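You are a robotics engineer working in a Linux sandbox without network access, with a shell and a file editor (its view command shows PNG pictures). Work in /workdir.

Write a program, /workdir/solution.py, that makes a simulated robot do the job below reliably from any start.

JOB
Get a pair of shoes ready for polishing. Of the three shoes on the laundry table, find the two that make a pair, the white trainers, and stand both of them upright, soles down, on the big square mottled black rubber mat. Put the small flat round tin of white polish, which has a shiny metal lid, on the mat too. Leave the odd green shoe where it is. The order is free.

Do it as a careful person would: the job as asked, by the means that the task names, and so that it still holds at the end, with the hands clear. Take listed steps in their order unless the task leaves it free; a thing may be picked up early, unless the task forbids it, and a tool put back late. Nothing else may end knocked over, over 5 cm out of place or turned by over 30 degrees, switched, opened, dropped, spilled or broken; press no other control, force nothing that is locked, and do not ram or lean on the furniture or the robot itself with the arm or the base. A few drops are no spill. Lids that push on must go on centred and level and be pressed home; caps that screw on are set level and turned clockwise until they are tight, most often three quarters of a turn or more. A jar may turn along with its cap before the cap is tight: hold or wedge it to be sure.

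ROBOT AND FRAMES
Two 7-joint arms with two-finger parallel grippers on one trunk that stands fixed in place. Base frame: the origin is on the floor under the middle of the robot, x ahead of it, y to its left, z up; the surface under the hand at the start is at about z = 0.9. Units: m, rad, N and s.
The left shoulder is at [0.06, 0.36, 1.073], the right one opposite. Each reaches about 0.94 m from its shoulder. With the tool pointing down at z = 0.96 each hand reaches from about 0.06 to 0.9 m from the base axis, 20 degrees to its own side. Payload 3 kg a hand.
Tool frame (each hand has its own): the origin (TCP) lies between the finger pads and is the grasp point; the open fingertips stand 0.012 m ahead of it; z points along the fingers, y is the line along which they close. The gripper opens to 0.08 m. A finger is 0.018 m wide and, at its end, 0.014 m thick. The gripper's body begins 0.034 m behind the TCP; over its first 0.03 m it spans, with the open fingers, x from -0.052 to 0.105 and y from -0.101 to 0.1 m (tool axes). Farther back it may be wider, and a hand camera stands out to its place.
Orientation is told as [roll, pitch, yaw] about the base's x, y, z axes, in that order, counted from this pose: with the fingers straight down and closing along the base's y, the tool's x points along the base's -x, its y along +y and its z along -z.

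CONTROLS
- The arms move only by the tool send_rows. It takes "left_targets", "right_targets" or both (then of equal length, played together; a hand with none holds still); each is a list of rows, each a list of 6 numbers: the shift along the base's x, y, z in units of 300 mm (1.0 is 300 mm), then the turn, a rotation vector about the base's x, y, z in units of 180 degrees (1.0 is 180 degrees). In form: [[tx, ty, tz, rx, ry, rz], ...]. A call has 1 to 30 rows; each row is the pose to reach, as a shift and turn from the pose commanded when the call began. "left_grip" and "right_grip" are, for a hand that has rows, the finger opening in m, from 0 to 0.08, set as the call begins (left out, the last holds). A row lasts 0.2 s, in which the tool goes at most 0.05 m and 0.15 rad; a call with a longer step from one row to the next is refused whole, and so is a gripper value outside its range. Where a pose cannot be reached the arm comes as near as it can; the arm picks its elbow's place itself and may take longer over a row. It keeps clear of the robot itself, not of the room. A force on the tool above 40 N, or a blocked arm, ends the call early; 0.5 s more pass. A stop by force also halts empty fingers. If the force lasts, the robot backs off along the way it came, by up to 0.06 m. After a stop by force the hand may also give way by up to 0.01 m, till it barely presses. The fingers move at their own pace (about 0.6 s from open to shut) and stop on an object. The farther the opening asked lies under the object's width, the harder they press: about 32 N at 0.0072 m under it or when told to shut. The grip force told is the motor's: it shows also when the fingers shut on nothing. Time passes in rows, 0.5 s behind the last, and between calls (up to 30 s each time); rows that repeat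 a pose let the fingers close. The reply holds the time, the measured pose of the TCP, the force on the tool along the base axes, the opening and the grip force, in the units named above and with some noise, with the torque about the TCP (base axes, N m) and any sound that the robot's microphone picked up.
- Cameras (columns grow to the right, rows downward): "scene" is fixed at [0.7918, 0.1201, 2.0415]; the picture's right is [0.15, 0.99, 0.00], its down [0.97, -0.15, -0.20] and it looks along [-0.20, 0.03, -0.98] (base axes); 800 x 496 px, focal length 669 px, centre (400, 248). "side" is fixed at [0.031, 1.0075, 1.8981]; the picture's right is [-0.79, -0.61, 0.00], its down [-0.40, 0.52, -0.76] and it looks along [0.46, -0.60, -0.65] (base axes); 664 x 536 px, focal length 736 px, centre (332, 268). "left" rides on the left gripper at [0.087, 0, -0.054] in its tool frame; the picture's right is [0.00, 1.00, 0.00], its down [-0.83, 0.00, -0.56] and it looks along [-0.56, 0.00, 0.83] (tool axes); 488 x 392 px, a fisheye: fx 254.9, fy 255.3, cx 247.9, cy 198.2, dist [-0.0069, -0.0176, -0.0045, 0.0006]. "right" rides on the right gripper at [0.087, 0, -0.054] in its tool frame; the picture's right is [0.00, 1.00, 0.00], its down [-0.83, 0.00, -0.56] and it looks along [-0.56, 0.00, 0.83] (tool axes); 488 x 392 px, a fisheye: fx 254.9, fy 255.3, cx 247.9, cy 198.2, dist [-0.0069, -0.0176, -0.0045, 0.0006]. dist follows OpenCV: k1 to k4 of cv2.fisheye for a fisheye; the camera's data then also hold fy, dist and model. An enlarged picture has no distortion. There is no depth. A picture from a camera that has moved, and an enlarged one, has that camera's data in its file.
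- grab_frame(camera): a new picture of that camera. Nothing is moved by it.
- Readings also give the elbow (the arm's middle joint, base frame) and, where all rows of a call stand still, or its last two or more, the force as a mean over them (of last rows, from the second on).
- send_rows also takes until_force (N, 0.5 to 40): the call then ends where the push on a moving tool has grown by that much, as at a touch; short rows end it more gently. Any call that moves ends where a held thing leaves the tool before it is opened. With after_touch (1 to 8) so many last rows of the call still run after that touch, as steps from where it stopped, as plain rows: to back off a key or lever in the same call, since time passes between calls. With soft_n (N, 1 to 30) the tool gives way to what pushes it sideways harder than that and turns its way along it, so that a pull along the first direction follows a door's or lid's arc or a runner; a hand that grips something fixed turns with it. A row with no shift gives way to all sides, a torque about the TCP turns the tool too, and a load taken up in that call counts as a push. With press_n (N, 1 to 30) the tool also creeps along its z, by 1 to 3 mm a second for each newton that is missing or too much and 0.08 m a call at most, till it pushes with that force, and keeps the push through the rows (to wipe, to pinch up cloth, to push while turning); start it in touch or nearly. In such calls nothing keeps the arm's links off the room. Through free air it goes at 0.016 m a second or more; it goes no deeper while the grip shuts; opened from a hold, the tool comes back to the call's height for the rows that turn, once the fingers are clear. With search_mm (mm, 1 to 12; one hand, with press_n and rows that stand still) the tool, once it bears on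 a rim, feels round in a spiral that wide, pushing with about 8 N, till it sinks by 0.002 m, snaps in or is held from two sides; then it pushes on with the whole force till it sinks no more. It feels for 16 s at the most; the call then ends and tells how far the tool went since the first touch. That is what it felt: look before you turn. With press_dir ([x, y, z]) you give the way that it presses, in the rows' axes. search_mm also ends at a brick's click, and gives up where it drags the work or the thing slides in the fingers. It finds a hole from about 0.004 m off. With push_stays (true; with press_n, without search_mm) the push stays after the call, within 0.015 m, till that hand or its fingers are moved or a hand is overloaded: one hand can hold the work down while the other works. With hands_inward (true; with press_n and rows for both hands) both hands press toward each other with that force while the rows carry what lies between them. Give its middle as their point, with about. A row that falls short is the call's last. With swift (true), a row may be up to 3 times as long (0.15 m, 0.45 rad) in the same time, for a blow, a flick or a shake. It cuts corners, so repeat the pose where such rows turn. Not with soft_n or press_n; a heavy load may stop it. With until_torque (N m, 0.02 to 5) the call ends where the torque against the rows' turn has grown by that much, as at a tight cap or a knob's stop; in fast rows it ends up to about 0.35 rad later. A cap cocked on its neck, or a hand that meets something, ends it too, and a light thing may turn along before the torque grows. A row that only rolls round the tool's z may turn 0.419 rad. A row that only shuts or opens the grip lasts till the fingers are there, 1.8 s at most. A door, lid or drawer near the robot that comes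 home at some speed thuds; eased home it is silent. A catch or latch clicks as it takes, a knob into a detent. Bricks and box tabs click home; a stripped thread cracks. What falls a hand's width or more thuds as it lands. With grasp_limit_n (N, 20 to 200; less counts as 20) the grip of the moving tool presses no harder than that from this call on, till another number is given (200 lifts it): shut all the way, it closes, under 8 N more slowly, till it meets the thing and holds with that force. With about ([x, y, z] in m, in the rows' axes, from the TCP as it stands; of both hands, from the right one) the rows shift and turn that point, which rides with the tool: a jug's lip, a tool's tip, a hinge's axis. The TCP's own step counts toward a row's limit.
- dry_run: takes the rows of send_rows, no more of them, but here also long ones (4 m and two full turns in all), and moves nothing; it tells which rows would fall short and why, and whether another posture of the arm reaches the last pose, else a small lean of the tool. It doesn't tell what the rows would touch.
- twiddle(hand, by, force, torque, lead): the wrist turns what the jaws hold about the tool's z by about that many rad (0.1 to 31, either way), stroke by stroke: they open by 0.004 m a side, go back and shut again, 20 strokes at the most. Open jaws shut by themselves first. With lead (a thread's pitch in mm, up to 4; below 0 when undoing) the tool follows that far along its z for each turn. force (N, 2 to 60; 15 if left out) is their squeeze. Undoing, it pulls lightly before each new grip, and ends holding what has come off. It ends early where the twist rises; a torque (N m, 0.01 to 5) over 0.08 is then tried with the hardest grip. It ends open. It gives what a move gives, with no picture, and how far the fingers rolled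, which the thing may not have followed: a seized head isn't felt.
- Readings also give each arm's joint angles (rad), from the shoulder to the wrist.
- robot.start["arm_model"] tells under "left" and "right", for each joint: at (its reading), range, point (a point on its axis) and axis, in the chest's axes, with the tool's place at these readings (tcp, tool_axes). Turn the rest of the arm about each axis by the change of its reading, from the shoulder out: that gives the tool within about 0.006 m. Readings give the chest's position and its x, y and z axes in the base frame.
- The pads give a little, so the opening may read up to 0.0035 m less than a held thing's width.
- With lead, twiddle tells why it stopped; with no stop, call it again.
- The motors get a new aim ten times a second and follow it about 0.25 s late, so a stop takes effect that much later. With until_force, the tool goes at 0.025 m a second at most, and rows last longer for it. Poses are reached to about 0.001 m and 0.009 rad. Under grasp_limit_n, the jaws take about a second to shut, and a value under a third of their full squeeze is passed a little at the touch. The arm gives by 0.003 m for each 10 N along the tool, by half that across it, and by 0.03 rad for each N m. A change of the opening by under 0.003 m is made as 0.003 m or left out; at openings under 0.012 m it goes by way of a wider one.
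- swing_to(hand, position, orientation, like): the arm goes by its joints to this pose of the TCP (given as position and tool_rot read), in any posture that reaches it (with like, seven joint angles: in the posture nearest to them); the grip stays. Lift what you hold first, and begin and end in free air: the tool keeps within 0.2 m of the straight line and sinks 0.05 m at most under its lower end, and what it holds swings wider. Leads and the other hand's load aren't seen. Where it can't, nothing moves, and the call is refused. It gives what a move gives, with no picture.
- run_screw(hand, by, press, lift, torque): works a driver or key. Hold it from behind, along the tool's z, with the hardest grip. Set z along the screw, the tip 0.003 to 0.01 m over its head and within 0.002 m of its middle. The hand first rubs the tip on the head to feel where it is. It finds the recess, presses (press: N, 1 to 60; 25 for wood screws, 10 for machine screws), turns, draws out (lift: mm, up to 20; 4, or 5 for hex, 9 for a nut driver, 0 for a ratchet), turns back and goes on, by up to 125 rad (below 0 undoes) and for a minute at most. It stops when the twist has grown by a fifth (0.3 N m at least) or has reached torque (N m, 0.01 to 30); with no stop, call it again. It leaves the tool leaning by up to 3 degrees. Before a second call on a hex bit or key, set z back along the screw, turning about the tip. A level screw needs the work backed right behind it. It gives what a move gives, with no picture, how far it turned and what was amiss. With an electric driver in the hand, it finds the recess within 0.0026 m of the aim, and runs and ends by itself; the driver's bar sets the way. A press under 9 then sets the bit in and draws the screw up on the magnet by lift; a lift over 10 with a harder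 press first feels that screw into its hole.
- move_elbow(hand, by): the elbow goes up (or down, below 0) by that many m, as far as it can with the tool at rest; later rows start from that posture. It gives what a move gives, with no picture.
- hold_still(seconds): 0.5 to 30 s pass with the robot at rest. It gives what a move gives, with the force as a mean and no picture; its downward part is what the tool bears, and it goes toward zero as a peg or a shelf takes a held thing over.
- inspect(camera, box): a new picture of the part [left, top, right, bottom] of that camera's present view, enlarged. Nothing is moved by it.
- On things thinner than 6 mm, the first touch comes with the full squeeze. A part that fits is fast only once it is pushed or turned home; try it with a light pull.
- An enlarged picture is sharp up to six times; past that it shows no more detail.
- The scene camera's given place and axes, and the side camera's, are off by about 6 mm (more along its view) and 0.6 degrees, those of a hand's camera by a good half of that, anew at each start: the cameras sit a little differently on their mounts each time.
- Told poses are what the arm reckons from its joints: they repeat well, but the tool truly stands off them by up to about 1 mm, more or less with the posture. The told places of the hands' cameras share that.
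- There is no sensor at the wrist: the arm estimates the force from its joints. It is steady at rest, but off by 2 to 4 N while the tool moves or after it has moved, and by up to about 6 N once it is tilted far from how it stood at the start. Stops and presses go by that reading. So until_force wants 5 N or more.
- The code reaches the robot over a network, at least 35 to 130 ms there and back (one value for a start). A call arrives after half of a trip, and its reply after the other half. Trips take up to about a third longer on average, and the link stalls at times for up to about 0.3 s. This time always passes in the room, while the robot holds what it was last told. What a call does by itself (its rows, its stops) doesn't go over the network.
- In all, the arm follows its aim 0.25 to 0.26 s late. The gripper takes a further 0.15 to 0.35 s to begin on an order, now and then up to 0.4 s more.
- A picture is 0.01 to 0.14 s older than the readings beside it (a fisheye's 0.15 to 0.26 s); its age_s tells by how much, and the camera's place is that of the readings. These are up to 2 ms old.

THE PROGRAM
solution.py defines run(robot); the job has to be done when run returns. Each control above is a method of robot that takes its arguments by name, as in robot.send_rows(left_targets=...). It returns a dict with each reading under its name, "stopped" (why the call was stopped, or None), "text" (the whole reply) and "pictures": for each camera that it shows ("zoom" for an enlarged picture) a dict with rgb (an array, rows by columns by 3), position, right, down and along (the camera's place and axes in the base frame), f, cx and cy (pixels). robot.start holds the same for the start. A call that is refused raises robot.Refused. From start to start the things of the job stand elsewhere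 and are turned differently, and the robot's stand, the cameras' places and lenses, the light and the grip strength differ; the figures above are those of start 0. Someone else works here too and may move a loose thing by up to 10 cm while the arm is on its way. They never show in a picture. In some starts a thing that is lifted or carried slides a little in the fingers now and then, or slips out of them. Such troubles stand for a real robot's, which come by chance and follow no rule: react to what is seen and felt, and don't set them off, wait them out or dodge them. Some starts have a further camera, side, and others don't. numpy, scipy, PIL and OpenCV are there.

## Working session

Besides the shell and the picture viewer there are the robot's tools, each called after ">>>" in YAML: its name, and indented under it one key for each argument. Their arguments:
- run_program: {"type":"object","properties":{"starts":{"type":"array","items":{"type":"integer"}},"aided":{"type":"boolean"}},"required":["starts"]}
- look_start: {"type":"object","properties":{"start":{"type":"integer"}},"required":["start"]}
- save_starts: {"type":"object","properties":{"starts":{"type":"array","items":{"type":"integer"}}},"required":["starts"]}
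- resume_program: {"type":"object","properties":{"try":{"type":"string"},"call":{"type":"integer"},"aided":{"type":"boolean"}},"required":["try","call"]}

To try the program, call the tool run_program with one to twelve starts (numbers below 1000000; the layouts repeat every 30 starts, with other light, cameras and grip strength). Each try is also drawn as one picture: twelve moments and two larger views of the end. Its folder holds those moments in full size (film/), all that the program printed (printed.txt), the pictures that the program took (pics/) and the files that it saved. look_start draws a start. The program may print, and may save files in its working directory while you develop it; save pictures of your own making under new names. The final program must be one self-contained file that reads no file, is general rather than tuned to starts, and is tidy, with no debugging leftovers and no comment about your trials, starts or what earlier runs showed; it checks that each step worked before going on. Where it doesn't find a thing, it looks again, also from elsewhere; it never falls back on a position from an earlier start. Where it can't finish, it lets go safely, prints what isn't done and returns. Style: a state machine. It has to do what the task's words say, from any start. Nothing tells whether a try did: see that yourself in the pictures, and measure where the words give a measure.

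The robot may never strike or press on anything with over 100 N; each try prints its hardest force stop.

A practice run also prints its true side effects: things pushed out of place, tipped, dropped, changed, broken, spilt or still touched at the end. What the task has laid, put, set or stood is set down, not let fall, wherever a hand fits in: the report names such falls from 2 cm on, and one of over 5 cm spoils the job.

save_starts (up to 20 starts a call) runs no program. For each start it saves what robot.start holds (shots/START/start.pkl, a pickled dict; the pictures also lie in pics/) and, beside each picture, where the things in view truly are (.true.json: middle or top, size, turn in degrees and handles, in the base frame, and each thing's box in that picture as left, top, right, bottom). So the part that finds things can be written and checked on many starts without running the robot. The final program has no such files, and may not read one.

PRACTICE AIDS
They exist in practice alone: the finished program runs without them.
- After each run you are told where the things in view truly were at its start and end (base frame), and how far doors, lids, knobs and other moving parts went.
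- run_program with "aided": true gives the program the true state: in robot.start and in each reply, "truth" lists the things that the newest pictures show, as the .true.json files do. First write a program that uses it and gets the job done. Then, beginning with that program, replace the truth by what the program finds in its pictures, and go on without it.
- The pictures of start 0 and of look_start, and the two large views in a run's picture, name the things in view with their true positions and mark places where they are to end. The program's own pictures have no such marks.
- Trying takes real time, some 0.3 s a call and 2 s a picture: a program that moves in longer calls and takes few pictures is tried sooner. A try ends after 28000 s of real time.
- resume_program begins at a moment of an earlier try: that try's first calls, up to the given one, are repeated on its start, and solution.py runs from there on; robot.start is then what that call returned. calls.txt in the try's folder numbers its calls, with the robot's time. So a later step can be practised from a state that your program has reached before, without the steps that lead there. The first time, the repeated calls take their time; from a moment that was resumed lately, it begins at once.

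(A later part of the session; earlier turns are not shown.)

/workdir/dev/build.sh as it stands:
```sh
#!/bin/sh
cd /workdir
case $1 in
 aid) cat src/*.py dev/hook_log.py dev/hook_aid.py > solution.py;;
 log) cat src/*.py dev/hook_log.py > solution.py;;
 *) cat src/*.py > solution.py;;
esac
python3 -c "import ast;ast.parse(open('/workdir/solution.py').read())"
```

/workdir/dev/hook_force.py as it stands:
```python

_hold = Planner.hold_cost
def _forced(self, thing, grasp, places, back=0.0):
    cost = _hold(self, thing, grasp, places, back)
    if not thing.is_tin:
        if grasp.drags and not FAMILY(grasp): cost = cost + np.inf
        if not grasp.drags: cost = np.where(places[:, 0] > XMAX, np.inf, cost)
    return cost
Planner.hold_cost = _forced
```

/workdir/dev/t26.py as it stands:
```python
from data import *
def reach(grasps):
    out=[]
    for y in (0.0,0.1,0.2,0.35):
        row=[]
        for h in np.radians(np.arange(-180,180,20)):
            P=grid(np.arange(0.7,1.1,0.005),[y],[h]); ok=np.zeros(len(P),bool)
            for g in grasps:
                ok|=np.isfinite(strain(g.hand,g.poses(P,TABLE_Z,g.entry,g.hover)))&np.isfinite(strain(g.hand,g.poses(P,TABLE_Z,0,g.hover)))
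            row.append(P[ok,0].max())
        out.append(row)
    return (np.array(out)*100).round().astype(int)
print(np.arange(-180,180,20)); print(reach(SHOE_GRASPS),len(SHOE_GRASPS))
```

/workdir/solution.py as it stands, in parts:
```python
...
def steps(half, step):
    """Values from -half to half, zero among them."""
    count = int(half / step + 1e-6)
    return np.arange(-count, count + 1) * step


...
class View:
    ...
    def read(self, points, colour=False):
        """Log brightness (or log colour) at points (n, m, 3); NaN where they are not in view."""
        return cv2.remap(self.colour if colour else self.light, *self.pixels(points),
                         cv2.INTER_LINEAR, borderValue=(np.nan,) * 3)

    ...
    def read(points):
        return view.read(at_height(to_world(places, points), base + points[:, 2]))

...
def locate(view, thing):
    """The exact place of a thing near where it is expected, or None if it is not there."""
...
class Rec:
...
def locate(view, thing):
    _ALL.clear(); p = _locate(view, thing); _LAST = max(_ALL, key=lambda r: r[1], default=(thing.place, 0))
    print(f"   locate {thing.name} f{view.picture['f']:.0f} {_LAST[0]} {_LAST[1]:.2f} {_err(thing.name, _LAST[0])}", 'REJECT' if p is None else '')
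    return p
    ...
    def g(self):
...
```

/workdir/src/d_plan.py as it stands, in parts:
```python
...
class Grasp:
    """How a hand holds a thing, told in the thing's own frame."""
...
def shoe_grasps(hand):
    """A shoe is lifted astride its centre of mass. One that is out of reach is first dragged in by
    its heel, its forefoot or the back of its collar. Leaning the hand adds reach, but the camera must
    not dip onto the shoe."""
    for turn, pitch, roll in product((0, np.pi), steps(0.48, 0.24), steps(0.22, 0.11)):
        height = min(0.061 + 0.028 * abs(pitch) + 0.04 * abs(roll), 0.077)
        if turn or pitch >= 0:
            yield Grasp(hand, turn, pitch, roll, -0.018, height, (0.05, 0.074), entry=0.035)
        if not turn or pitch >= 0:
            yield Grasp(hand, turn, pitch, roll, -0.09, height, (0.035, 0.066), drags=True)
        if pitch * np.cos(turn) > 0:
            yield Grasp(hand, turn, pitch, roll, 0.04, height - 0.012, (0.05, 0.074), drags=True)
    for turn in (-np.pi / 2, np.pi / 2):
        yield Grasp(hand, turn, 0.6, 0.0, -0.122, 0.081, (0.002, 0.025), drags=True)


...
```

>>> run_program:
  starts: [13,19,12,18]
  aided: true

```text
start 13: the program ran to its end; ended at 342 s after 177 calls; force stops 1, the hardest at 48 N; side effects: white polish tin was let fall 4 cm into its place; picture: runs/016_start13/film.png
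truly, at the start (base frame, m): white polish tin middle [0.526, 0.41, 0.912], turned -28.0 degrees; rubber mat middle [0.639, -0.231, 0.904], turned -88.0 degrees; trainer middle [0.555, 0.185, 0.945], turned 85.0 degrees; trainer middle [0.78, 0.152, 0.945], turned 165.0 degrees; garden clog middle [0.847, 0.442, 0.945], turned 117.0 degrees
truly, at the end (base frame, m): white polish tin middle [0.569, 0.212, 0.912], turned -34.0 degrees; rubber mat middle [0.639, -0.231, 0.904], turned -88.0 degrees; trainer middle [0.644, -0.358, 0.953], turned 2.0 degrees; trainer middle [0.597, -0.229, 0.953], turned -177.0 degrees; garden clog middle [0.847, 0.442, 0.945], turned 117.0 degrees; kitchen scale tare button middle [0.552, -0.705, 0.919], slid to -0.0 (shut 0.0, open 0.002); kitchen scale middle [0.638, -0.65, 0.909], turned -90.0 degrees
truly, parts that move: kitchen scale tare button slides from 0 (shut) to 2 (open) mm: -0 at the start, -0 to -0 on the way, -0 at the end; iron heat dial turns from 0 (shut) to 270 (open) degrees: 0 at the start, 0 to 0 on the way, 0 at the end; spray bottle trigger turns from 0 (shut) to 20 (open) degrees: -0 at the start, -0 to -0 on the way, -0 at the end
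trainer: the fingers met something
trainer: the fingers met something
trainer: the fingers met something
trainer: the fingers met something
trainer: it slipped out of the fingers
trainer: it slipped out of the fingers
tin: it slipped out of the fingers
Not seen on the mat: tin.

start 19: the program ran to its end; ended at 314 s after 172 calls; force stops 0; side effects: none; picture: runs/016_start19/film.png
truly, at the start (base frame, m): white polish tin middle [0.687, 0.297, 0.912], turned 9.0 degrees; rubber mat middle [0.69, -0.156, 0.904], turned 0.0 degrees; trainer middle [0.575, 0.199, 0.945], turned 85.0 degrees; trainer middle [0.799, 0.185, 0.945], turned -175.0 degrees; garden clog middle [0.816, 0.547, 0.945], turned 127.0 degrees; kitchen scale middle [0.638, -0.55, 0.909], turned -90.0 degrees
truly, at the end (base frame, m): white polish tin middle [0.687, 0.297, 0.912], turned 9.0 degrees; rubber mat middle [0.69, -0.156, 0.904], turned 0.0 degrees; trainer middle [0.693, -0.284, 0.953], turned -1.0 degrees; trainer middle [0.634, 0.12, 0.945], turned -174.0 degrees; garden clog middle [0.816, 0.547, 0.945], turned 127.0 degrees; kitchen scale tare button middle [0.552, -0.605, 0.919], slid to -0.0 (shut 0.0, open 0.002); kitchen scale middle [0.638, -0.55, 0.909], turned -90.0 degrees
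truly, parts that move: kitchen scale tare button slides from 0 (shut) to 2 (open) mm: -0 at the start, -0 to -0 on the way, -0 at the end; iron heat dial turns from 0 (shut) to 270 (open) degrees: 0 at the start, 0 to 0 on the way, 0 at the end; spray bottle trigger turns from 0 (shut) to 20 (open) degrees: -0 at the start, -0 to -0 on the way, -0 at the end
trainer: it slipped out of the fingers
trainer: the fingers met something
trainer: the fingers met something
trainer: it slipped out of the fingers
trainer: the fingers met something
trainer: it slipped out of the fingers
trainer: the fingers met something
Not seen on the mat: trainer, tin.

start 12: the program ran to its end; ended at 317 s after 172 calls; force stops 0; side effects: none; picture: runs/016_start12/film.png
truly, at the start (base frame, m): white polish tin middle [0.602, 0.404, 0.912], turned -108.0 degrees; rubber mat middle [0.695, -0.262, 0.904], turned 5.0 degrees; trainer middle [0.562, 0.173, 0.945], turned -110.0 degrees; trainer middle [0.801, 0.353, 0.945], turned -144.0 degrees; garden clog middle [0.644, 0.56, 0.945], turned -175.0 degrees
truly, at the end (base frame, m): white polish tin middle [0.602, 0.404, 0.912], turned -108.0 degrees; rubber mat middle [0.695, -0.262, 0.904], turned 5.0 degrees; trainer middle [0.691, -0.39, 0.953], turned -176.0 degrees; trainer middle [0.764, 0.272, 0.945], turned -123.0 degrees; garden clog middle [0.644, 0.56, 0.945], turned -175.0 degrees; kitchen scale tare button middle [0.552, -0.705, 0.919], slid to -0.0 (shut 0.0, open 0.002); kitchen scale middle [0.638, -0.65, 0.909], turned -90.0 degrees
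truly, parts that move: kitchen scale tare button slides from 0 (shut) to 2 (open) mm: -0 at the start, -0 to -0 on the way, -0 at the end; iron heat dial turns from 0 (shut) to 270 (open) degrees: 0 at the start, 0 to 0 on the way, 0 at the end; spray bottle trigger turns from 0 (shut) to 20 (open) degrees: -0 at the start, -0 to -0 on the way, -0 at the end
trainer: it slipped out of the fingers
trainer: the fingers met something
trainer: the fingers met something
trainer: it slipped out of the fingers
trainer: it slipped out of the fingers
trainer: it slipped out of the fingers
trainer: the fingers met something
trainer: the fingers met something
Not seen on the mat: trainer, tin.

start 18: the program ran to its end; ended at 219 s after 119 calls; force stops 0; side effects: none; picture: runs/016_start18/film.png
truly, at the start (base frame, m): white polish tin middle [0.519, 0.553, 0.912], turned -103.0 degrees; rubber mat middle [0.65, -0.094, 0.904], turned -1.0 degrees; trainer middle [0.616, 0.3, 0.945], turned 91.0 degrees; trainer middle [0.79, 0.332, 0.945], turned 109.0 degrees; garden clog middle [0.769, 0.568, 0.945], turned -169.0 degrees; softener salt tub middle [1.008, -0.1, 0.96], turned 0.0 degrees; measuring beaker middle [0.998, -0.234, 0.975], turned 0.0 degrees
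truly, at the end (base frame, m): white polish tin middle [0.555, 0.042, 0.92], turned -90.0 degrees; rubber mat middle [0.65, -0.094, 0.904], turned -1.0 degrees; trainer middle [0.655, -0.2, 0.953], turned -2.0 degrees; trainer middle [0.649, -0.079, 0.953], turned 179.0 degrees; garden clog middle [0.769, 0.568, 0.945], turned -169.0 degrees; kitchen scale tare button middle [0.552, -0.655, 0.919], slid to -0.0 (shut 0.0, open 0.002); kitchen scale middle [0.638, -0.6, 0.909], turned -90.0 degrees
truly, parts that move: kitchen scale tare button slides from 0 (shut) to 2 (open) mm: -0 at the start, -0 to -0 on the way, -0 at the end; spray bottle trigger turns from 0 (shut) to 20 (open) degrees: -0 at the start, -0 to -0 on the way, -0 at the end
trainer: the fingers met something
Both trainers and the tin are on the mat.
```

```bash
cd /workdir; for s in 13 19 12 18; do echo "=== $s"; sed -n '/drag True/,$p' runs/016_start$s/log.txt | grep -v "pic zoom\|swing\|SURVEY\|locate.* f[0-9][0-9][0-9][0-9]" | cut -c1-185 | head -70; done
```

```text
=== 13
PLAN trainer left turn 3 p -0.24 r 0.00 drag True h 0.0 relay True cost 14.1 [0.772 0.153 2.9  ] [0.701 0.106 3.021] [0.701 0.106 3.021] [0.63  0.06  3.142]
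   #39 pic left
   locate trainer f255 [0.779 0.152 2.885] 0.85 <-1,-0,0> 
AIM [0.779 0.152 2.885] <-1,-0,0> GRIP
   #41 t=76.9 left [0.7402, 0.1621, 0.9672] [0.0, -0.241, -0.251] w 0.0801 F [0.8, 0.4, 1.1] T [0.09, 0.2, -0.09] stopped in row 21 (left hand): TOUCH; cp now lies on the row's line, as
trainer: the fingers met something
   #47 pic scene trainer[0.78  0.153 0.945]166.0/0
PLAN trainer left turn 0 p 0.24 r 0.00 drag True h 0.0 relay True cost 14.1 [0.772 0.153 2.91 ] [0.701 0.107 3.026] [0.701 0.107 3.026] [0.63  0.06  3.142]
   #54 pic left
   locate trainer f255 [0.778 0.153 2.88 ] 1.51 <-2,-0,-1> 
AIM [0.778 0.153 2.88 ] <-2,-0,-1> GRIP
   #56 t=107.3 left [0.7391, 0.1637, 0.966] [-0.005, 0.239, 2.883] w 0.0801 F [-1.5, 1.3, 1.9] T [0.13, -0.09, -0.04] stopped in row 22 (left hand): TOUCH; cp now lies on the row's line
trainer: the fingers met something
   #62 pic scene
PLAN trainer left turn 3 p -0.48 r 0.00 drag True h 0.0 relay True cost 14.8 [0.773 0.154 2.905] [0.701 0.107 3.023] [0.701 0.107 3.023] [0.63  0.06  3.142]
   #69 pic left
   locate trainer f255 [0.782 0.153 2.9  ] 0.77 <2,-0,0> 
AIM [0.782 0.153 2.9  ] <2,-0,0> GRIP
   #71 t=137.9 left [0.7434, 0.1625, 0.968] [0.012, -0.484, -0.239] w 0.0801 F [0.0, 1.4, 1.5] T [0.07, 0.08, -0.12] stopped in row 20 (left hand): TOUCH; cp now lies on the row's line,
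trainer: the fingers met something
   #77 pic scene trainer[0.78  0.154 0.945]166.0/0
PLAN trainer left turn 0 p 0.48 r 0.00 drag True h 0.0 relay True cost 14.8 [0.773 0.154 2.92 ] [0.701 0.107 3.031] [0.701 0.107 3.031] [0.63  0.06  3.142]
   #84 pic left
   locate trainer f255 [0.779 0.153 2.9  ] 1.57 <-1,-1,0> 
AIM [0.779 0.153 2.9  ] <-1,-1,0> GRIP
   #86 t=167.9 left [0.7402, 0.1626, 0.9684] [-0.009, 0.478, 2.898] w 0.0801 F [0.3, 0.9, 1.0] T [-0.04, 0.18, -0.09] stopped in row 20 (left hand): TOUCH; cp now lies on the row's line
trainer: the fingers met something
   #92 pic scene trainer[0.78  0.154 0.945]167.0/0
PLAN trainer left turn 0 p 0.24 r -0.11 drag True h 0.0 relay True cost 15.4 [0.773 0.155 2.925] [0.701 0.107 3.033] [0.701 0.107 3.033] [0.63  0.06  3.142]
   #99 pic left
   locate trainer f255 [0.778 0.154 2.895] 1.49 <-2,0,-1> 
AIM [0.778 0.154 2.895] <-2,0,-1> GRIP
   #101 t=199.5 left [0.7385, 0.1619, 0.9618] [-0.115, 0.244, 2.89] w 0.0801 F [-1.5, 0.6, 4.3] T [0.27, 0.2, 0.01] 
   #102 t=202.0 left [0.7391, 0.1641, 0.9644] [-0.101, 0.241, 2.901] w 0.0577 F [-0.9, 5.3, 8.2] T [-0.1, -0.02, -0.01] 
   #103 t=202.9 left [0.7394, 0.1633, 0.9641] [-0.115, 0.25, 2.893] w 0.0572 F [-3.6, 7.1, 15.2] T [-0.18, 0.05, 0.01] 
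   #104 t=204.4 left [0.7056, 0.14, 0.9689] [-0.122, 0.244, 2.949] w 0.0 F [-3.5, 1.6, 11.1] T [0.12, 0.29, -0.03] stopped in row 4 (left hand): the force on the tool passed its limit a
trainer: it slipped out of the fingers
   #110 pic scene trainer[0.783 0.136 0.945]178.0/0
PLAN trainer right turn 0 p 0.48 r 0.00 drag True h 0.0 relay True cost 15.0 [0.776 0.137 3.115] [0.703 0.098 3.128] [0.703 0.098 3.128] [0.63  0.06  3.142]
   #117 pic right
   locate trainer f255 [0.783 0.137 3.105] 1.55 <-0,1,-0> 
AIM [0.783 0.137 3.105] <-0,1,-0> GRIP
   #119 t=239.1 right [0.7424, 0.1396, 0.9628] [-0.003, 0.483, 3.105] w 0.0801 F [0.2, -0.7, 0.4] T [-0.22, -0.04, 0.06] 
   #120 t=241.6 right [0.7429, 0.1393, 0.9621] [0.005, 0.476, 3.105] w 0.0655 F [2.0, -0.1, 0.1] T [-0.27, 0.01, 0.07] 
   #121 t=243.6 right [0.6595, 0.0986, 0.9732] [-0.016, 0.489, 3.127] w 0.0 F [-2.8, -1.6, 4.6] T [-0.2, 0.16, 0.15] stopped in row 4 (right hand): the held thing left the tool; cp is n
trainer: it slipped out of the fingers
   #127 pic scene trainer[0.733 0.103 0.945]-179.0/0
PLAN trainer left turn 0 p 0.24 r 0.11 drag False h 0.04 relay False cost 4.0 [0.726 0.103 3.17 ] [ 0.662 -0.063  3.183] [ 0.662 -0.063  3.183] [ 0.598 -0.229  3.195]
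   #134 pic left
   locate trainer f255 [0.732 0.103 3.165] 1.51 <-1,-0,0> 
   #137 pic left
   locate trainer f255 [0.733 0.103 3.165] 1.60 <-0,0,0> 
AIM [0.733 0.103 3.165] <-0,0,0> GRIP
   #139 t=273.8 left [0.7857, 0.105, 0.9817] [0.11, 0.237, -3.115] w 0.0801 F [0.1, -0.1, 0.7] T [0.12, 0.07, 0.0] 
   #140 t=277.0 left [0.751, 0.105, 0.9724] [0.11, 0.239, -3.115] w 0.0801 F [-0.5, 0.8, 1.0] T [0.06, 0.21, 0.0] 
   #141 t=279.0 left [0.7511, 0.1059, 0.9727] [0.118, 0.239, -3.115] w 0.066 F [-1.2, 2.2, 0.7] T [-0.19, 0.17, -0.04] 
   #142 t=280.0 left [0.7511, 0.1043, 1.0114] [0.108, 0.237, -3.117] w 0.066 F [0.6, 0.6, -5.5] T [-0.02, 0.05, -0.17] 
   #143 t=282.2 left [0.6808, -0.061, 1.0123] [0.105, 0.251, -3.101] w 0.066 F [-0.4, 0.5, -5.1] T [0.18, -0.06, -0.08] 
   #144 t=284.4 left [0.6152, -0.2264, 1.0128] [0.11, 0.234, -3.093] w 0.066 F [0.1, 1.8, -5.4] T [-0.1, 0.06, -0.04] 
   #145 t=287.8 left [0.6149, -0.2266, 0.9807] [0.11, 0.232, -3.093] w 0.066 F [0.3, 2.0, -4.6] T [-0.13, 0.0, -0.04] stopped in row 14 (left hand): TOUCH; cp now lies on the row's line
   #151 pic scene trainer[ 0.597 -0.229  0.953]-177.0/0
PLAN tin left turn 0 p 0.00 r 0.00 drag False h 0.04 relay False cost 1.4 [0.515 0.406 4.712] [0.58  0.406 4.712] [0.58  0.406 4.712] [ 0.531 -0.103  4.768]
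   #158 pic left
   locate tin f255 [0.525 0.411 4.712] 0.90 <-1,1,0> 
   #161 pic left
   locate tin f255 [0.526 0.412 4.712] 0.92 <-0,2,0> 
AIM [0.526 0.412 4.712] <-0,2,0> GRIP
   #163 t=319.9 left [0.5261, 0.4115, 0.9302] [-0.002, 0.005, -1.571] w 0.0801 F [-1.0, 0.4, 0.1] T [0.1, -0.11, 0.03] 
   #164 t=321.7 left [0.5253, 0.4124, 0.9147] [-0.002, -0.004, -1.571] w 0.0801 F [-0.2, 0.9, -0.1] T [0.0, -0.03, -0.08] 
   #165 t=323.5 left [0.5253, 0.4124, 0.9146] [0.0, -0.006, -1.571] w 0.071 F [-0.2, 1.1, 0.1] T [-0.04, -0.05, -0.07] 
=== 19
PLAN trainer left turn 0 p 0.24 r 0.00 drag True h 0.0 relay True cost 14.8 [0.802 0.184 3.21 ] [0.716 0.152 3.176] [0.716 0.152 3.176] [0.63  0.12  3.142]
   #63 pic left
   locate trainer f255 [0.799 0.185 3.22 ] 1.50 <-0,-0,-1> 
AIM [0.799 0.185 3.22 ] <-0,-0,-1> GRIP
   #65 t=112.0 left [0.7592, 0.1817, 0.9673] [-0.002, 0.239, -3.061] w 0.08 F [1.1, -0.2, 0.8] T [0.08, 0.0, 0.0] stopped in row 21 (left hand): TOUCH; cp now lies on the row's line, as
trainer: the fingers met something
   #71 pic scene
PLAN trainer left turn 3 p -0.24 r 0.00 drag True h 0.0 relay True cost 14.8 [0.802 0.185 3.215] [0.716 0.152 3.178] [0.716 0.152 3.178] [0.63  0.12  3.142]
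   #78 pic left
   locate trainer f255 [0.799 0.186 3.23 ] 0.80 <-0,1,0> 
AIM [0.799 0.186 3.23 ] <-0,1,0> GRIP
   #80 t=142.5 left [0.7591, 0.1816, 0.9677] [0.002, -0.241, 0.091] w 0.08 F [1.0, -1.0, -0.8] T [0.14, -0.01, -0.06] stopped in row 20 (left hand): TOUCH; cp now lies on the row's line
trainer: the fingers met something
   #86 pic scene trainer[0.799 0.186 0.945]-175.0/0
PLAN trainer left turn 0 p 0.48 r 0.00 drag True h 0.0 relay True cost 15.5 [0.802 0.185 3.22 ] [0.716 0.153 3.181] [0.716 0.153 3.181] [0.63  0.12  3.142]
   #93 pic left
   locate trainer f255 [0.798 0.186 3.23 ] 1.52 <-1,0,0> 
AIM [0.798 0.186 3.23 ] <-1,0,0> GRIP
   #95 t=171.0 left [0.7578, 0.1835, 0.9624] [0.0, 0.477, -3.048] w 0.08 F [1.5, 1.9, 0.6] T [0.03, -0.08, -0.06] 
   #96 t=173.6 left [0.7582, 0.1823, 0.963] [0.007, 0.483, -3.049] w 0.0634 F [-0.5, 1.1, 1.9] T [-0.38, -0.05, -0.04] 
   #97 t=174.9 left [0.7033, 0.1607, 0.972] [0.0, 0.494, -3.075] w 0.0029 F [1.7, 0.0, 2.6] T [0.01, 0.04, -0.03] stopped in row 4 (left hand): the held thing left the tool; cp is now t
trainer: it slipped out of the fingers
   #103 pic scene trainer[0.787 0.171 0.945]-170.0/0
PLAN trainer left turn 3 p -0.48 r 0.00 drag True h 0.0 relay True cost 15.5 [0.791 0.17  3.3  ] [0.71  0.145 3.221] [0.71  0.145 3.221] [0.63  0.12  3.142]
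   #110 pic left
   locate trainer f255 [0.79  0.172 3.315] 0.78 <3,1,-0> 
AIM [0.79  0.172 3.315] <3,1,-0> GRIP
   #112 t=204.8 left [0.7506, 0.1643, 0.9682] [0.002, -0.471, 0.173] w 0.08 F [-0.1, -0.7, 2.0] T [0.12, 0.08, 0.0] stopped in row 20 (left hand): TOUCH; cp now lies on the row's line, 
trainer: the fingers met something
   #118 pic scene trainer[0.787 0.172 0.945]-170.0/0
PLAN trainer left turn 0 p 0.24 r -0.11 drag True h 0.0 relay True cost 16.1 [0.79  0.171 3.305] [0.71  0.146 3.223] [0.71  0.146 3.223] [0.63  0.12  3.142]
   #125 pic left
   locate trainer f255 [0.786 0.171 3.325] 1.48 <-1,-1,1> 
AIM [0.786 0.171 3.325] <-1,-1,1> GRIP
   #127 t=232.8 left [0.7464, 0.1623, 0.9629] [-0.11, 0.239, -2.957] w 0.08 F [-0.4, 0.8, 0.3] T [-0.13, -0.13, 0.06] stopped in row 20 (left hand): TOUCH; cp now lies on the row's line
   #128 t=235.3 left [0.7466, 0.1637, 0.9667] [-0.099, 0.239, -2.955] w 0.0555 F [-1.5, 3.4, 5.5] T [-0.36, -0.08, -0.21] 
   #129 t=236.7 left [0.7467, 0.1631, 0.9644] [-0.11, 0.25, -2.951] w 0.0541 F [-4.5, 5.5, 13.3] T [-0.26, -0.14, 0.06] 
   #130 t=237.9 left [0.7055, 0.147, 0.9704] [-0.119, 0.25, -3.028] w 0.0 F [-0.2, -0.6, 3.2] T [-0.03, -0.23, -0.06] stopped in row 3 (left hand): the held thing left the tool; cp is n
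trainer: it slipped out of the fingers
   #136 pic scene trainer[0.781 0.175 0.945]-162.0/0
PLAN trainer left turn 0 p 0.24 r 0.11 drag True h 0.0 relay True cost 16.1 [0.784 0.174 3.435] [0.707 0.147 3.288] [0.707 0.147 3.288] [0.63  0.12  3.142]
   #143 pic left
   locate trainer f255 [0.779 0.174 3.45 ] 1.50 <-2,-1,-0> 
AIM [0.779 0.174 3.45 ] <-2,-1,-0> GRIP
   #145 t=268.2 left [0.7413, 0.1637, 0.9717] [0.108, 0.239, -2.829] w 0.08 F [0.1, -0.9, -0.6] T [0.02, -0.03, 0.08] stopped in row 19 (left hand): TOUCH; cp now lies on the row's line
trainer: the fingers met something
   #151 pic scene
PLAN trainer left turn 3 p -0.24 r -0.11 drag True h 0.0 relay True cost 16.1 [0.784 0.174 3.44 ] [0.707 0.147 3.291] [0.707 0.147 3.291] [0.63  0.12  3.142]
   #158 pic left
   locate trainer f255 [0.781 0.176 3.455] 0.83 <0,1,-0> 
AIM [0.781 0.176 3.455] <0,1,-0> GRIP
   #160 t=295.2 left [0.7424, 0.1654, 0.9595] [-0.105, -0.237, 0.316] w 0.08 F [-0.7, 0.9, 1.5] T [0.14, 0.08, 0.14] 
   #161 t=297.2 left [0.7424, 0.165, 0.96] [-0.105, -0.235, 0.314] w 0.0666 F [-1.2, 2.0, 0.7] T [-0.1, -0.03, 0.04] 
   #162 t=299.8 left [0.6682, 0.142, 0.9596] [-0.113, -0.243, 0.153] w 0.065 F [-0.4, 0.0, -0.2] T [0.19, 0.0, 0.13] 
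   #163 t=301.2 left [0.5893, 0.1215, 0.9599] [-0.107, -0.243, -0.007] w 0.0645 F [0.3, -0.2, -1.4] T [-0.03, 0.06, -0.04] 
   #169 pic scene trainer[0.634 0.12  0.945]-174.0/0
PLAN NONE FINISH
Not seen on the mat: trainer, tin.
=== 12
PLAN trainer left turn 0 p 0.24 r 0.00 drag True h 0.0 relay True cost 14.6 [0.801 0.349 3.78 ] [0.715 0.19  3.723] [0.715 0.19  3.723] [0.63  0.03  3.665]
   #64 pic left
   locate trainer f255 [0.799 0.352 3.79 ] 1.50 <-2,-1,1> 
AIM [0.799 0.352 3.79 ] <-2,-1,1> GRIP
   #66 t=112.1 left [0.7662, 0.3276, 0.9661] [-0.002, 0.241, -2.489] w 0.08 F [-0.6, 2.2, 2.1] T [-0.17, -0.02, -0.1] stopped in row 21 (left hand): TOUCH; cp now lies on the row's line
trainer: the fingers met something
   #72 pic scene trainer[0.8   0.354 0.945]-143.0/0
PLAN trainer left turn 3 p -0.24 r 0.00 drag True h 0.0 relay True cost 14.6 [0.8  0.35 3.78] [0.715 0.19  3.723] [0.715 0.19  3.723] [0.63  0.03  3.665]
   #79 pic left
   locate trainer f255 [0.801 0.354 3.785] 1.01 <1,-0,-0> 
AIM [0.801 0.354 3.785] <1,-0,-0> GRIP
   #81 t=142.9 left [0.7685, 0.3304, 0.9654] [-0.003, -0.239, 0.641] w 0.08 F [-0.8, 3.8, 1.7] T [-0.14, 0.0, -0.11] stopped in row 21 (left hand): TOUCH; cp now lies on the row's line,
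trainer: the fingers met something
   #87 pic scene trainer[0.801 0.353 0.945]-143.0/0
PLAN trainer left turn 0 p 0.48 r 0.00 drag True h 0.0 relay True cost 15.3 [0.8   0.349 3.795] [0.715 0.19  3.73 ] [0.715 0.19  3.73 ] [0.63  0.03  3.665]
   #94 pic left
   locate trainer f255 [0.798 0.352 3.8  ] 1.53 <-3,-1,1> 
AIM [0.798 0.352 3.8  ] <-3,-1,1> GRIP
   #96 t=171.3 left [0.766, 0.3285, 0.9629] [-0.001, 0.482, -2.482] w 0.08 F [1.0, 2.9, 3.0] T [-0.22, 0.16, -0.1] 
   #97 t=173.7 left [0.7661, 0.3272, 0.9642] [0.005, 0.477, -2.476] w 0.062 F [-1.1, 0.3, 3.6] T [-0.32, -0.33, -0.2] 
   #98 t=175.5 left [0.7263, 0.2485, 0.9709] [-0.003, 0.487, -2.517] w 0.013 F [-0.4, 1.5, 3.5] T [-0.24, -0.04, -0.23] stopped in row 5 (left hand): the held thing left the tool; cp is
trainer: it slipped out of the fingers
   #104 pic scene trainer[0.789 0.313 0.945]-131.0/0
PLAN trainer left turn 3 p -0.48 r 0.00 drag True h 0.0 relay True cost 15.3 [0.788 0.31  3.99 ] [0.709 0.17  3.828] [0.709 0.17  3.828] [0.63  0.03  3.665]
   #111 pic left
   locate trainer f255 [0.791 0.317 3.99 ] 0.89 <2,4,-0> 
AIM [0.791 0.317 3.99 ] <2,4,-0> GRIP
   #113 t=205.2 left [0.7639, 0.287, 0.9618] [-0.002, -0.475, 0.845] w 0.08 F [0.3, 2.2, 3.0] T [-0.1, 0.34, 0.05] 
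   #114 t=207.1 left [0.7643, 0.2861, 0.9625] [-0.009, -0.477, 0.845] w 0.0642 F [-0.1, 1.3, 3.4] T [-0.41, -0.09, -0.18] 
   #115 t=209.3 left [0.7081, 0.1934, 0.967] [0.004, -0.472, 0.743] w 0.0 F [-1.0, 3.8, 5.0] T [-0.24, 0.2, -0.18] stopped in row 5 (left hand): the held thing left the tool; cp is now 
trainer: it slipped out of the fingers
   #121 pic scene trainer[0.774 0.274 0.945]-126.0/0
PLAN trainer left turn 0 p 0.24 r -0.11 drag True h 0.0 relay True cost 15.8 [0.774 0.271 4.08 ] [0.702 0.151 3.873] [0.702 0.151 3.873] [0.63  0.03  3.665]
   #128 pic left
   locate trainer f255 [0.772 0.273 4.075] 1.49 <-2,-1,-1> 
AIM [0.772 0.273 4.075] <-2,-1,-1> GRIP
   #130 t=240.1 left [0.7489, 0.2391, 0.9621] [-0.115, 0.241, -2.213] w 0.08 F [1.2, 2.1, 0.3] T [-0.27, -0.03, -0.06] stopped in row 21 (left hand): TOUCH; cp now lies on the row's lin
   #131 t=242.6 left [0.7488, 0.2379, 0.9673] [-0.105, 0.237, -2.208] w 0.0552 F [-7.1, 0.9, 8.4] T [-0.39, -0.42, -0.02] 
   #132 t=243.4 left [0.7491, 0.2391, 0.9665] [-0.096, 0.241, -2.21] w 0.0549 F [-11.0, 0.6, 21.1] T [-0.25, -0.46, -0.06] 
   #133 t=244.6 left [0.7263, 0.1995, 0.9688] [-0.115, 0.248, -2.279] w 0.0 F [-1.5, -3.5, 10.0] T [-0.3, 0.03, -0.11] stopped in row 3 (left hand): the held thing left the tool; cp is 
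trainer: it slipped out of the fingers
   #139 pic scene trainer[0.764 0.272 0.945]-124.0/0
PLAN trainer left turn 0 p 0.24 r 0.11 drag True h 0.0 relay True cost 15.8 [0.764 0.269 4.125] [0.697 0.15  3.895] [0.697 0.15  3.895] [0.63  0.03  3.665]
   #146 pic left
   locate trainer f255 [0.762 0.27  4.135] 1.48 <-2,-2,1> 
AIM [0.762 0.27  4.135] <-2,-2,1> GRIP
   #148 t=274.2 left [0.7397, 0.2375, 0.9711] [0.11, 0.244, -2.149] w 0.0797 F [0.8, 0.6, 1.9] T [-0.1, 0.09, -0.06] stopped in row 20 (left hand): TOUCH; cp now lies on the row's line,
trainer: the fingers met something
   #154 pic scene trainer[0.764 0.272 0.945]-123.0/0
PLAN trainer left turn 3 p -0.24 r -0.11 drag True h 0.0 relay True cost 15.8 [0.764 0.27  4.13 ] [0.697 0.15  3.898] [0.697 0.15  3.898] [0.63  0.03  3.665]
   #161 pic left
   locate trainer f255 [0.764 0.273 4.13 ] 1.02 <-0,1,-0> 
AIM [0.764 0.273 4.13 ] <-0,1,-0> GRIP
   #163 t=303.6 left [0.74, 0.24, 0.969] [-0.107, -0.24, 0.988] w 0.08 F [0.8, 3.1, 0.9] T [-0.21, 0.19, -0.12] stopped in row 20 (left hand): TOUCH; cp now lies on the row's line, as f
trainer: the fingers met something
   #169 pic scene
PLAN NONE FINISH
Not seen on the mat: trainer, tin.
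=== 18
PLAN trainer left turn 3 p -0.24 r 0.00 drag True h 0.0 relay True cost 14.7 [0.796 0.332 1.88 ] [0.758 0.301 1.987] [0.758 0.301 1.987] [0.72  0.27  2.094]
   #42 pic left
   locate trainer f255 [0.789 0.333 1.895] 0.89 <-1,1,-0> 
AIM [0.789 0.333 1.895] <-1,1,-0> GRIP
   #44 t=78.7 left [0.7772, 0.3709, 0.9672] [-0.004, -0.237, -1.242] w 0.08 F [0.6, -0.5, 1.8] T [0.11, 0.17, -0.02] stopped in row 21 (left hand): TOUCH; cp now lies on the row's line,
trainer: the fingers met something
   #50 pic scene
PLAN trainer left turn 3 p -0.48 r 0.00 drag True h 0.0 relay True cost 15.8 [0.796 0.332 1.89 ] [0.758 0.301 1.992] [0.758 0.301 1.992] [0.72  0.27  2.094]
   #57 pic left
   locate trainer f255 [0.791 0.33  1.89 ] 0.78 <1,-2,-1> 
AIM [0.791 0.33  1.89 ] <1,-2,-1> GRIP
   #59 t=108.5 left [0.7777, 0.3687, 0.9622] [0.0, -0.482, -1.252] w 0.08 F [2.1, 1.5, 1.5] T [0.12, 0.09, -0.1] 
   #60 t=110.5 left [0.7777, 0.3684, 0.9625] [-0.011, -0.482, -1.255] w 0.0647 F [-2.3, 1.6, 2.9] T [-0.01, 0.39, -0.32] 
   #61 t=111.5 left [0.7432, 0.3388, 0.9652] [0.01, -0.482, -1.143] w 0.064 F [1.8, 4.1, 5.1] T [0.14, 0.35, 0.06] 
   #62 t=112.7 left [0.701, 0.3063, 0.9649] [0.004, -0.482, -1.046] w 0.064 F [1.7, 4.1, 7.5] T [0.12, 0.3, 0.16] 
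   #68 pic scene trainer[0.722 0.271 0.945]127.0/0
PLAN trainer left turn 3 p 0.00 r 0.00 drag False h 0.04 relay False cost 3.0 [0.727 0.271 2.205] [0.689 0.095 2.66 ] [0.689 0.095 2.66 ] [ 0.65  -0.081  3.115]
   #75 pic left
   locate trainer f255 [0.721 0.272 2.215] 1.20 <-1,1,-0> 
   #78 pic left
   locate trainer f255 [0.721 0.272 2.215] 1.26 <-1,1,-0> 
AIM [0.721 0.272 2.215] <-1,1,-0> GRIP
   #80 t=143.0 left [0.753, 0.2291, 0.9715] [0.0, 0.0, -0.925] w 0.0796 F [-1.6, -0.8, 0.5] T [0.28, -0.03, -0.1] 
   #81 t=146.2 left [0.7322, 0.2574, 0.9602] [0.0, 0.0, -0.925] w 0.0796 F [-1.2, -0.8, 1.4] T [0.26, 0.02, 0.0] 
   #82 t=148.2 left [0.7322, 0.2572, 0.9601] [-0.002, 0.0, -0.925] w 0.0651 F [-3.5, -1.1, 2.8] T [0.37, 0.03, 0.12] 
   #83 t=150.2 left [0.7327, 0.2572, 1.0008] [-0.002, 0.004, -0.93] w 0.0655 F [-0.7, 0.2, -4.8] T [0.18, 0.05, -0.11] 
   #84 t=152.2 left [0.7051, 0.0867, 1.0014] [0.007, -0.004, -0.489] w 0.0655 F [-0.8, -0.7, -3.4] T [0.2, 0.12, 0.02] 
   #85 t=154.2 left [0.6681, -0.0801, 1.0011] [-0.005, -0.002, -0.021] w 0.0655 F [-1.9, 0.6, -4.6] T [0.1, -0.13, -0.1] 
   #86 t=157.7 left [0.6677, -0.0808, 0.9684] [0.0, -0.002, -0.022] w 0.0655 F [-2.1, -0.9, -3.4] T [0.29, 0.08, 0.07] stopped in row 14 (left hand): TOUCH; cp now lies on the row's lin
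   #92 pic scene trainer[ 0.649 -0.079  0.953]179.0/0
PLAN tin left turn 0 p 0.00 r 0.00 drag False h 0.04 relay False cost 1.6 [0.524 0.556 4.189] [0.58  0.427 4.424] [0.58  0.427 4.424] [0.554 0.042 4.424]
   #99 pic left
   locate tin f255 [0.518 0.555 4.189] 0.82 <-1,2,-0> 
   #102 pic left
   locate tin f255 [0.517 0.554 4.189] 0.84 <-2,1,-0> 
AIM [0.517 0.554 4.189] <-2,1,-0> GRIP
   #104 t=190.4 left [0.5169, 0.5536, 0.9293] [0.004, 0.0, -2.095] w 0.0796 F [-1.4, -0.3, 1.7] T [0.24, 0.04, 0.0] 
   #105 t=192.0 left [0.5169, 0.5537, 0.9156] [0.004, 0.0, -2.095] w 0.0796 F [-0.6, -1.0, 0.9] T [0.27, 0.03, -0.14] 
   #106 t=194.0 left [0.5171, 0.5539, 0.9159] [-0.002, -0.002, -2.095] w 0.0722 F [-1.8, -1.2, 0.9] T [0.25, -0.12, -0.19] 
   #107 t=195.0 left [0.517, 0.5537, 0.9541] [-0.003, -0.002, -2.095] w 0.0722 F [-2.1, 0.5, -0.5] T [0.12, -0.24, -0.16] 
   #108 t=197.5 left [0.5794, 0.4277, 0.9558] [0.002, 0.004, -1.86] w 0.0722 F [-2.0, -0.3, -0.1] T [0.12, 0.12, 0.0] 
   #109 t=202.1 left [0.5546, 0.0419, 0.9546] [0.007, -0.002, -1.859] w 0.0722 F [-1.6, 0.4, 1.8] T [0.11, 0.03, -0.21] 
   #110 t=205.5 left [0.5548, 0.042, 0.9236] [0.003, -0.002, -1.859] w 0.0722 F [-0.2, -2.1, 1.2] T [0.45, 0.1, -0.09] stopped in row 14 (left hand): TOUCH; cp now lies on the row's lin
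   #116 pic scene tin[0.555 0.042 0.92 ]-90.0/0
Both trainers and the tin are on the mat.
```

```bash
cd /workdir; python3 - <<'E'
p='src/d_plan.py'; s=open(p).read()
s=s.replace('''        if pitch * np.cos(turn) > 0:
            yield Grasp(hand, turn, pitch, roll, 0.04, height - 0.012, (0.05, 0.074), drags=True)
''','''    for (turn, pitch), roll in product(((0, 0.48), (np.pi, -0.24)), steps(0.22, 0.11)):
        yield Grasp(hand, turn, pitch, roll, 0.045, 0.047, (0.06, 0.076), entry=-0.06, drags=True)
''')
open(p,'w').write(s)
E
dev/build.sh log; cat dev/hook_force.py >> solution.py; cat >> solution.py <<'E'
XMAX = 0.73
FAMILY = lambda g: g.along > 0
MAX_PLANS = 7
E
cd dev; OMP_NUM_THREADS=1 python3 t26.py; cat > drags.sh <<'E'
#!/bin/bash
# prints the log lines of the drags of a run
for d in /workdir/runs/$1_start*; do echo "=== ${d##*/}"; awk '/^PLAN/{on=/drag True/} on' $d/log.txt | grep -v "pic zoom\|swing\|SURVEY\|locate.* f[0-9][0-9][0-9][0-9]\|pic left$\|pic right$" | sed 's/ T \[[^]]*\]//; s/; cp .*//' | cut -c1-170; done
E
chmod +x drags.sh
```

```text
[-180 -160 -140 -120 -100  -80  -60  -40  -20    0   20   40   60   80  100  120  140  160]
[[ 92  91  87  87  90  93  94  96  96  96  96  96  94  93  90  87  87  91]
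 [ 95  95  92  88  92  96  97  99  99 100  98  94  93  89  89  91  91  95]
 [ 97  97  95  92  93  97  99 101 102 102 101  98  97  93  91  93  94  97]
 [ 98  99  98  95  91  97 100 101 103 103 103 101  97  96  92  93  95  95]] 184
```

>>> run_program:
  starts: [13,19,12,18]
  aided: true

```text
start 13: the program ran to its end; ended at 226 s after 117 calls; force stops 0; side effects: none; picture: runs/017_start13/film.png
truly, at the start (base frame, m): white polish tin middle [0.526, 0.41, 0.912], turned -28.0 degrees; rubber mat middle [0.639, -0.231, 0.904], turned -88.0 degrees; trainer middle [0.555, 0.185, 0.945], turned 85.0 degrees; trainer middle [0.78, 0.152, 0.945], turned 165.0 degrees; garden clog middle [0.847, 0.442, 0.945], turned 117.0 degrees
truly, at the end (base frame, m): white polish tin middle [0.53, -0.105, 0.92], turned -24.0 degrees; rubber mat middle [0.639, -0.231, 0.904], turned -88.0 degrees; trainer middle [0.643, -0.365, 0.953], turned 3.0 degrees; trainer middle [0.636, -0.208, 0.953], turned -177.0 degrees; garden clog middle [0.847, 0.442, 0.945], turned 117.0 degrees; kitchen scale tare button middle [0.552, -0.705, 0.919], slid to -0.0 (shut 0.0, open 0.002); kitchen scale middle [0.638, -0.65, 0.909], turned -90.0 degrees
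truly, parts that move: kitchen scale tare button slides from 0 (shut) to 2 (open) mm: -0 at the start, -0 to -0 on the way, -0 at the end; iron heat dial turns from 0 (shut) to 270 (open) degrees: 0 at the start, 0 to 0 on the way, 0 at the end
trainer: the fingers met something
Both trainers and the tin are on the mat.

start 19: the program ran to its end; ended at 230 s after 123 calls; force stops 0; side effects: none; picture: runs/017_start19/film.png
truly, at the start (base frame, m): white polish tin middle [0.687, 0.297, 0.912], turned 9.0 degrees; rubber mat middle [0.69, -0.156, 0.904], turned 0.0 degrees; trainer middle [0.575, 0.199, 0.945], turned 85.0 degrees; trainer middle [0.799, 0.185, 0.945], turned -175.0 degrees; garden clog middle [0.816, 0.547, 0.945], turned 127.0 degrees; kitchen scale middle [0.638, -0.55, 0.909], turned -90.0 degrees
truly, at the end (base frame, m): white polish tin middle [0.591, -0.024, 0.92], turned 13.0 degrees; rubber mat middle [0.69, -0.156, 0.904], turned 0.0 degrees; trainer middle [0.691, -0.282, 0.953], turned 0.0 degrees; trainer middle [0.669, -0.14, 0.953], turned -178.0 degrees; garden clog middle [0.816, 0.547, 0.945], turned 127.0 degrees; kitchen scale tare button middle [0.552, -0.605, 0.919], slid to -0.0 (shut 0.0, open 0.002); kitchen scale middle [0.638, -0.55, 0.909], turned -90.0 degrees
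truly, parts that move: kitchen scale tare button slides from 0 (shut) to 2 (open) mm: -0 at the start, -0 to -0 on the way, -0 at the end; iron heat dial turns from 0 (shut) to 270 (open) degrees: 0 at the start, 0 to 0 on the way, 0 at the end
trainer: it slipped out of the fingers
trainer: it slipped out of the fingers
Both trainers and the tin are on the mat.

start 12: the program ran to its end; ended at 229 s after 127 calls; force stops 0; side effects: none; picture: runs/017_start12/film.png
truly, at the start (base frame, m): white polish tin middle [0.602, 0.404, 0.912], turned -108.0 degrees; rubber mat middle [0.695, -0.262, 0.904], turned 5.0 degrees; trainer middle [0.562, 0.173, 0.945], turned -110.0 degrees; trainer middle [0.801, 0.353, 0.945], turned -144.0 degrees; garden clog middle [0.644, 0.56, 0.945], turned -175.0 degrees
truly, at the end (base frame, m): white polish tin middle [0.578, -0.137, 0.92], turned 143.0 degrees; rubber mat middle [0.695, -0.262, 0.904], turned 5.0 degrees; trainer middle [0.704, -0.39, 0.953], turned -175.0 degrees; trainer middle [0.694, -0.26, 0.953], turned -174.0 degrees; garden clog middle [0.644, 0.56, 0.945], turned -175.0 degrees; kitchen scale tare button middle [0.552, -0.705, 0.919], slid to -0.0 (shut 0.0, open 0.002); kitchen scale middle [0.638, -0.65, 0.909], turned -90.0 degrees
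truly, parts that move: kitchen scale tare button slides from 0 (shut) to 2 (open) mm: -0 at the start, -0 to -0 on the way, -0 at the end; iron heat dial turns from 0 (shut) to 270 (open) degrees: 0 at the start, 0 to 0 on the way, 0 at the end; spray bottle trigger turns from 0 (shut) to 20 (open) degrees: -0 at the start, -0 to -0 on the way, -0 at the end
trainer: it slipped out of the fingers
tin: it slipped out of the fingers
Both trainers and the tin are on the mat.

start 18: the program ran to its end; ended at 221 s after 131 calls; force stops 0; side effects: none; picture: runs/017_start18/film.png
truly, at the start (base frame, m): white polish tin middle [0.519, 0.553, 0.912], turned -103.0 degrees; rubber mat middle [0.65, -0.094, 0.904], turned -1.0 degrees; trainer middle [0.616, 0.3, 0.945], turned 91.0 degrees; trainer middle [0.79, 0.332, 0.945], turned 109.0 degrees; garden clog middle [0.769, 0.568, 0.945], turned -169.0 degrees; softener salt tub middle [1.008, -0.1, 0.96], turned 0.0 degrees; measuring beaker middle [0.998, -0.234, 0.975], turned 0.0 degrees
truly, at the end (base frame, m): white polish tin middle [0.554, 0.038, 0.92], turned -98.0 degrees; rubber mat middle [0.65, -0.094, 0.904], turned -1.0 degrees; trainer middle [0.65, -0.211, 0.953], turned -3.0 degrees; trainer middle [0.79, 0.332, 0.945], turned 109.0 degrees; garden clog middle [0.769, 0.568, 0.945], turned -169.0 degrees; kitchen scale tare button middle [0.552, -0.655, 0.919], slid to -0.0 (shut 0.0, open 0.002); kitchen scale middle [0.638, -0.6, 0.909], turned -90.0 degrees
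truly, parts that move: kitchen scale tare button slides from 0 (shut) to 2 (open) mm: -0 at the start, -0 to -0 on the way, -0 at the end; spray bottle trigger turns from 0 (shut) to 20 (open) degrees: -0 at the start, -0 to -0 on the way, -0 at the end; tumble dryer start button slides from 0 (shut) to 2 (open) mm: -0 at the start, -0 to -0 on the way, -0 at the end; tumble dryer power button slides from 0 (shut) to 2 (open) mm: -0 at the start, -0 to -0 on the way, -0 at the end
trainer: it is not seen where it was
trainer: it slipped out of the fingers
tin: it slipped out of the fingers
Not seen on the mat: trainer.
```

```bash
cd /workdir; dev/drags.sh 017
```

```text
=== 017_start12
PLAN trainer left turn 3 p -0.24 r 0.00 drag True h 0.0 relay True cost 14.6 [0.801 0.349 3.78 ] [0.715 0.19  3.723] [0.715 0.19  3.723] [0.63  0.03  3.665]
   locate trainer f255 [0.803 0.355 3.78 ] 1.01 <2,2,1> 
AIM [0.803 0.355 3.78 ] <2,2,1> GRIP
   #44 t=79.0 left [0.7187, 0.2931, 0.9575] [0.0, -0.239, 0.634] w 0.08 F [0.9, 1.6, 2.0] 
   #45 t=83.7 left [0.7678, 0.3273, 0.9478] [-0.002, -0.237, 0.642] w 0.08 F [-1.7, -0.3, 2.4] 
   #46 t=85.7 left [0.7678, 0.3279, 0.9474] [-0.004, -0.243, 0.635] w 0.0676 F [-0.4, 1.5, 2.8] 
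   #47 t=88.3 left [0.6777, 0.1658, 0.9476] [-0.002, -0.239, 0.597] w 0.0657 F [0.2, 4.8, 4.7] 
   #48 t=91.3 left [0.5888, 0.004, 0.9497] [0.002, -0.243, 0.518] w 0.0552 F [-3.1, 2.0, 7.3] 
trainer: it slipped out of the fingers
   SHORT [ 0.586  0.003  1.028  0.    -0.246  0.53 ] [ 0.591  0.007  1.022  0.007 -0.236  0.511] "clock: 96.4\nleft_position: [0.5913, 0.0067, 1.0223]\nleft_tool_rot: [0.
   #54 pic scene trainer[0.662 0.047 0.945]-145.0/0
=== 017_start13
PLAN trainer left turn 3 p -0.24 r 0.00 drag True h 0.0 relay True cost 13.9 [0.772 0.153 2.9  ] [0.701 0.106 3.021] [0.701 0.106 3.021] [0.63  0.06  3.142]
   locate trainer f255 [0.779 0.152 2.885] 0.80 <-1,-0,0> 
AIM [0.779 0.152 2.885] <-1,-0,0> GRIP
   #41 t=77.6 left [0.6784, 0.1776, 0.9783] [0.005, -0.245, -0.258] w 0.0801 F [0.1, 0.5, 0.8] stopped in row 17 (left hand): TOUCH
trainer: the fingers met something
   #47 pic scene trainer[0.748 0.208 0.945]166.0/0
PLAN trainer left turn 0 p 0.48 r 0.00 drag True h 0.0 relay True cost 14.9 [0.741 0.208 2.905] [0.685 0.134 3.023] [0.685 0.134 3.023] [0.63  0.06  3.142]
   locate trainer f255 [0.747 0.208 2.9  ] 1.60 <-1,-0,0> 
AIM [0.747 0.208 2.9  ] <-1,-0,0> GRIP
   #56 t=108.7 left [0.6458, 0.2325, 0.9565] [-0.002, 0.477, 2.897] w 0.0801 F [0.9, 0.2, 1.1] 
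   #57 t=113.5 left [0.7026, 0.2189, 0.9475] [0.005, 0.478, 2.902] w 0.0801 F [-1.4, 0.7, 1.4] 
   #58 t=115.9 left [0.7037, 0.2187, 0.9475] [-0.002, 0.48, 2.895] w 0.0684 F [0.0, -1.7, 0.4] 
   #59 t=118.3 left [0.641, 0.1413, 0.947] [0.009, 0.48, 3.037] w 0.066 F [0.0, 3.9, 2.2] 
   #60 t=119.8 left [0.5852, 0.0585, 0.9482] [0.005, 0.483, -3.138] w 0.0658 F [0.4, 3.5, 3.9] 
   #66 pic scene trainer[0.648 0.062 0.945]-172.0/0
=== 017_start18
=== 017_start19
PLAN trainer left turn 3 p -0.24 r 0.00 drag True h 0.0 relay True cost 14.8 [0.802 0.184 3.21 ] [0.716 0.152 3.176] [0.716 0.152 3.176] [0.63  0.12  3.142]
   locate trainer f255 [0.801 0.186 3.23 ] 0.84 <2,1,0> 
AIM [0.801 0.186 3.23 ] <2,1,0> GRIP
   #44 t=79.5 left [0.6972, 0.1762, 0.9568] [-0.004, -0.245, 0.09] w 0.08 F [0.4, -0.4, 0.2] 
   #45 t=84.5 left [0.754, 0.1817, 0.9484] [0.0, -0.235, 0.088] w 0.08 F [0.0, -0.5, -0.5] stopped in row 21 (left hand): TOUCH
   #46 t=86.5 left [0.754, 0.182, 0.9473] [-0.002, -0.235, 0.088] w 0.0683 F [-0.4, 0.7, -0.2] 
   #47 t=88.5 left [0.6712, 0.1511, 0.95] [0.004, -0.246, 0.042] w 0.0578 F [-2.6, 1.1, 5.1] 
trainer: it slipped out of the fingers
   #53 pic scene trainer[0.751 0.157 0.945]-172.0/0
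PLAN trainer left turn 0 p 0.48 r 0.00 drag True h 0.0 relay True cost 15.4 [0.755 0.157 3.28 ] [0.692 0.138 3.211] [0.692 0.138 3.211] [0.63  0.12  3.142]
   locate trainer f255 [0.751 0.157 3.285] 1.54 <-0,0,0> 
AIM [0.751 0.157 3.285] <-0,0,0> GRIP
   #62 t=118.1 left [0.647, 0.1421, 0.9573] [0.004, 0.482, -2.997] w 0.08 F [1.1, -0.1, -0.9] 
   #63 t=122.8 left [0.7062, 0.1503, 0.9478] [-0.003, 0.475, -2.998] w 0.08 F [-0.2, -0.3, 1.0] 
   #64 t=124.8 left [0.7066, 0.1503, 0.9479] [-0.004, 0.48, -3.002] w 0.0683 F [2.1, -3.0, 2.3] 
   #65 t=126.5 left [0.6486, 0.1386, 0.9481] [0.018, 0.484, -3.049] w 0.0655 F [4.3, 3.9, 5.3] 
   #66 t=127.7 left [0.6023, 0.1233, 0.95] [-0.009, 0.48, -3.119] w 0.0435 F [-3.8, -2.0, 5.3] stopped in row 3 (left hand): the held thing left the tool
trainer: it slipped out of the fingers
   #72 pic scene trainer[0.706 0.13  0.945]-177.0/0
```

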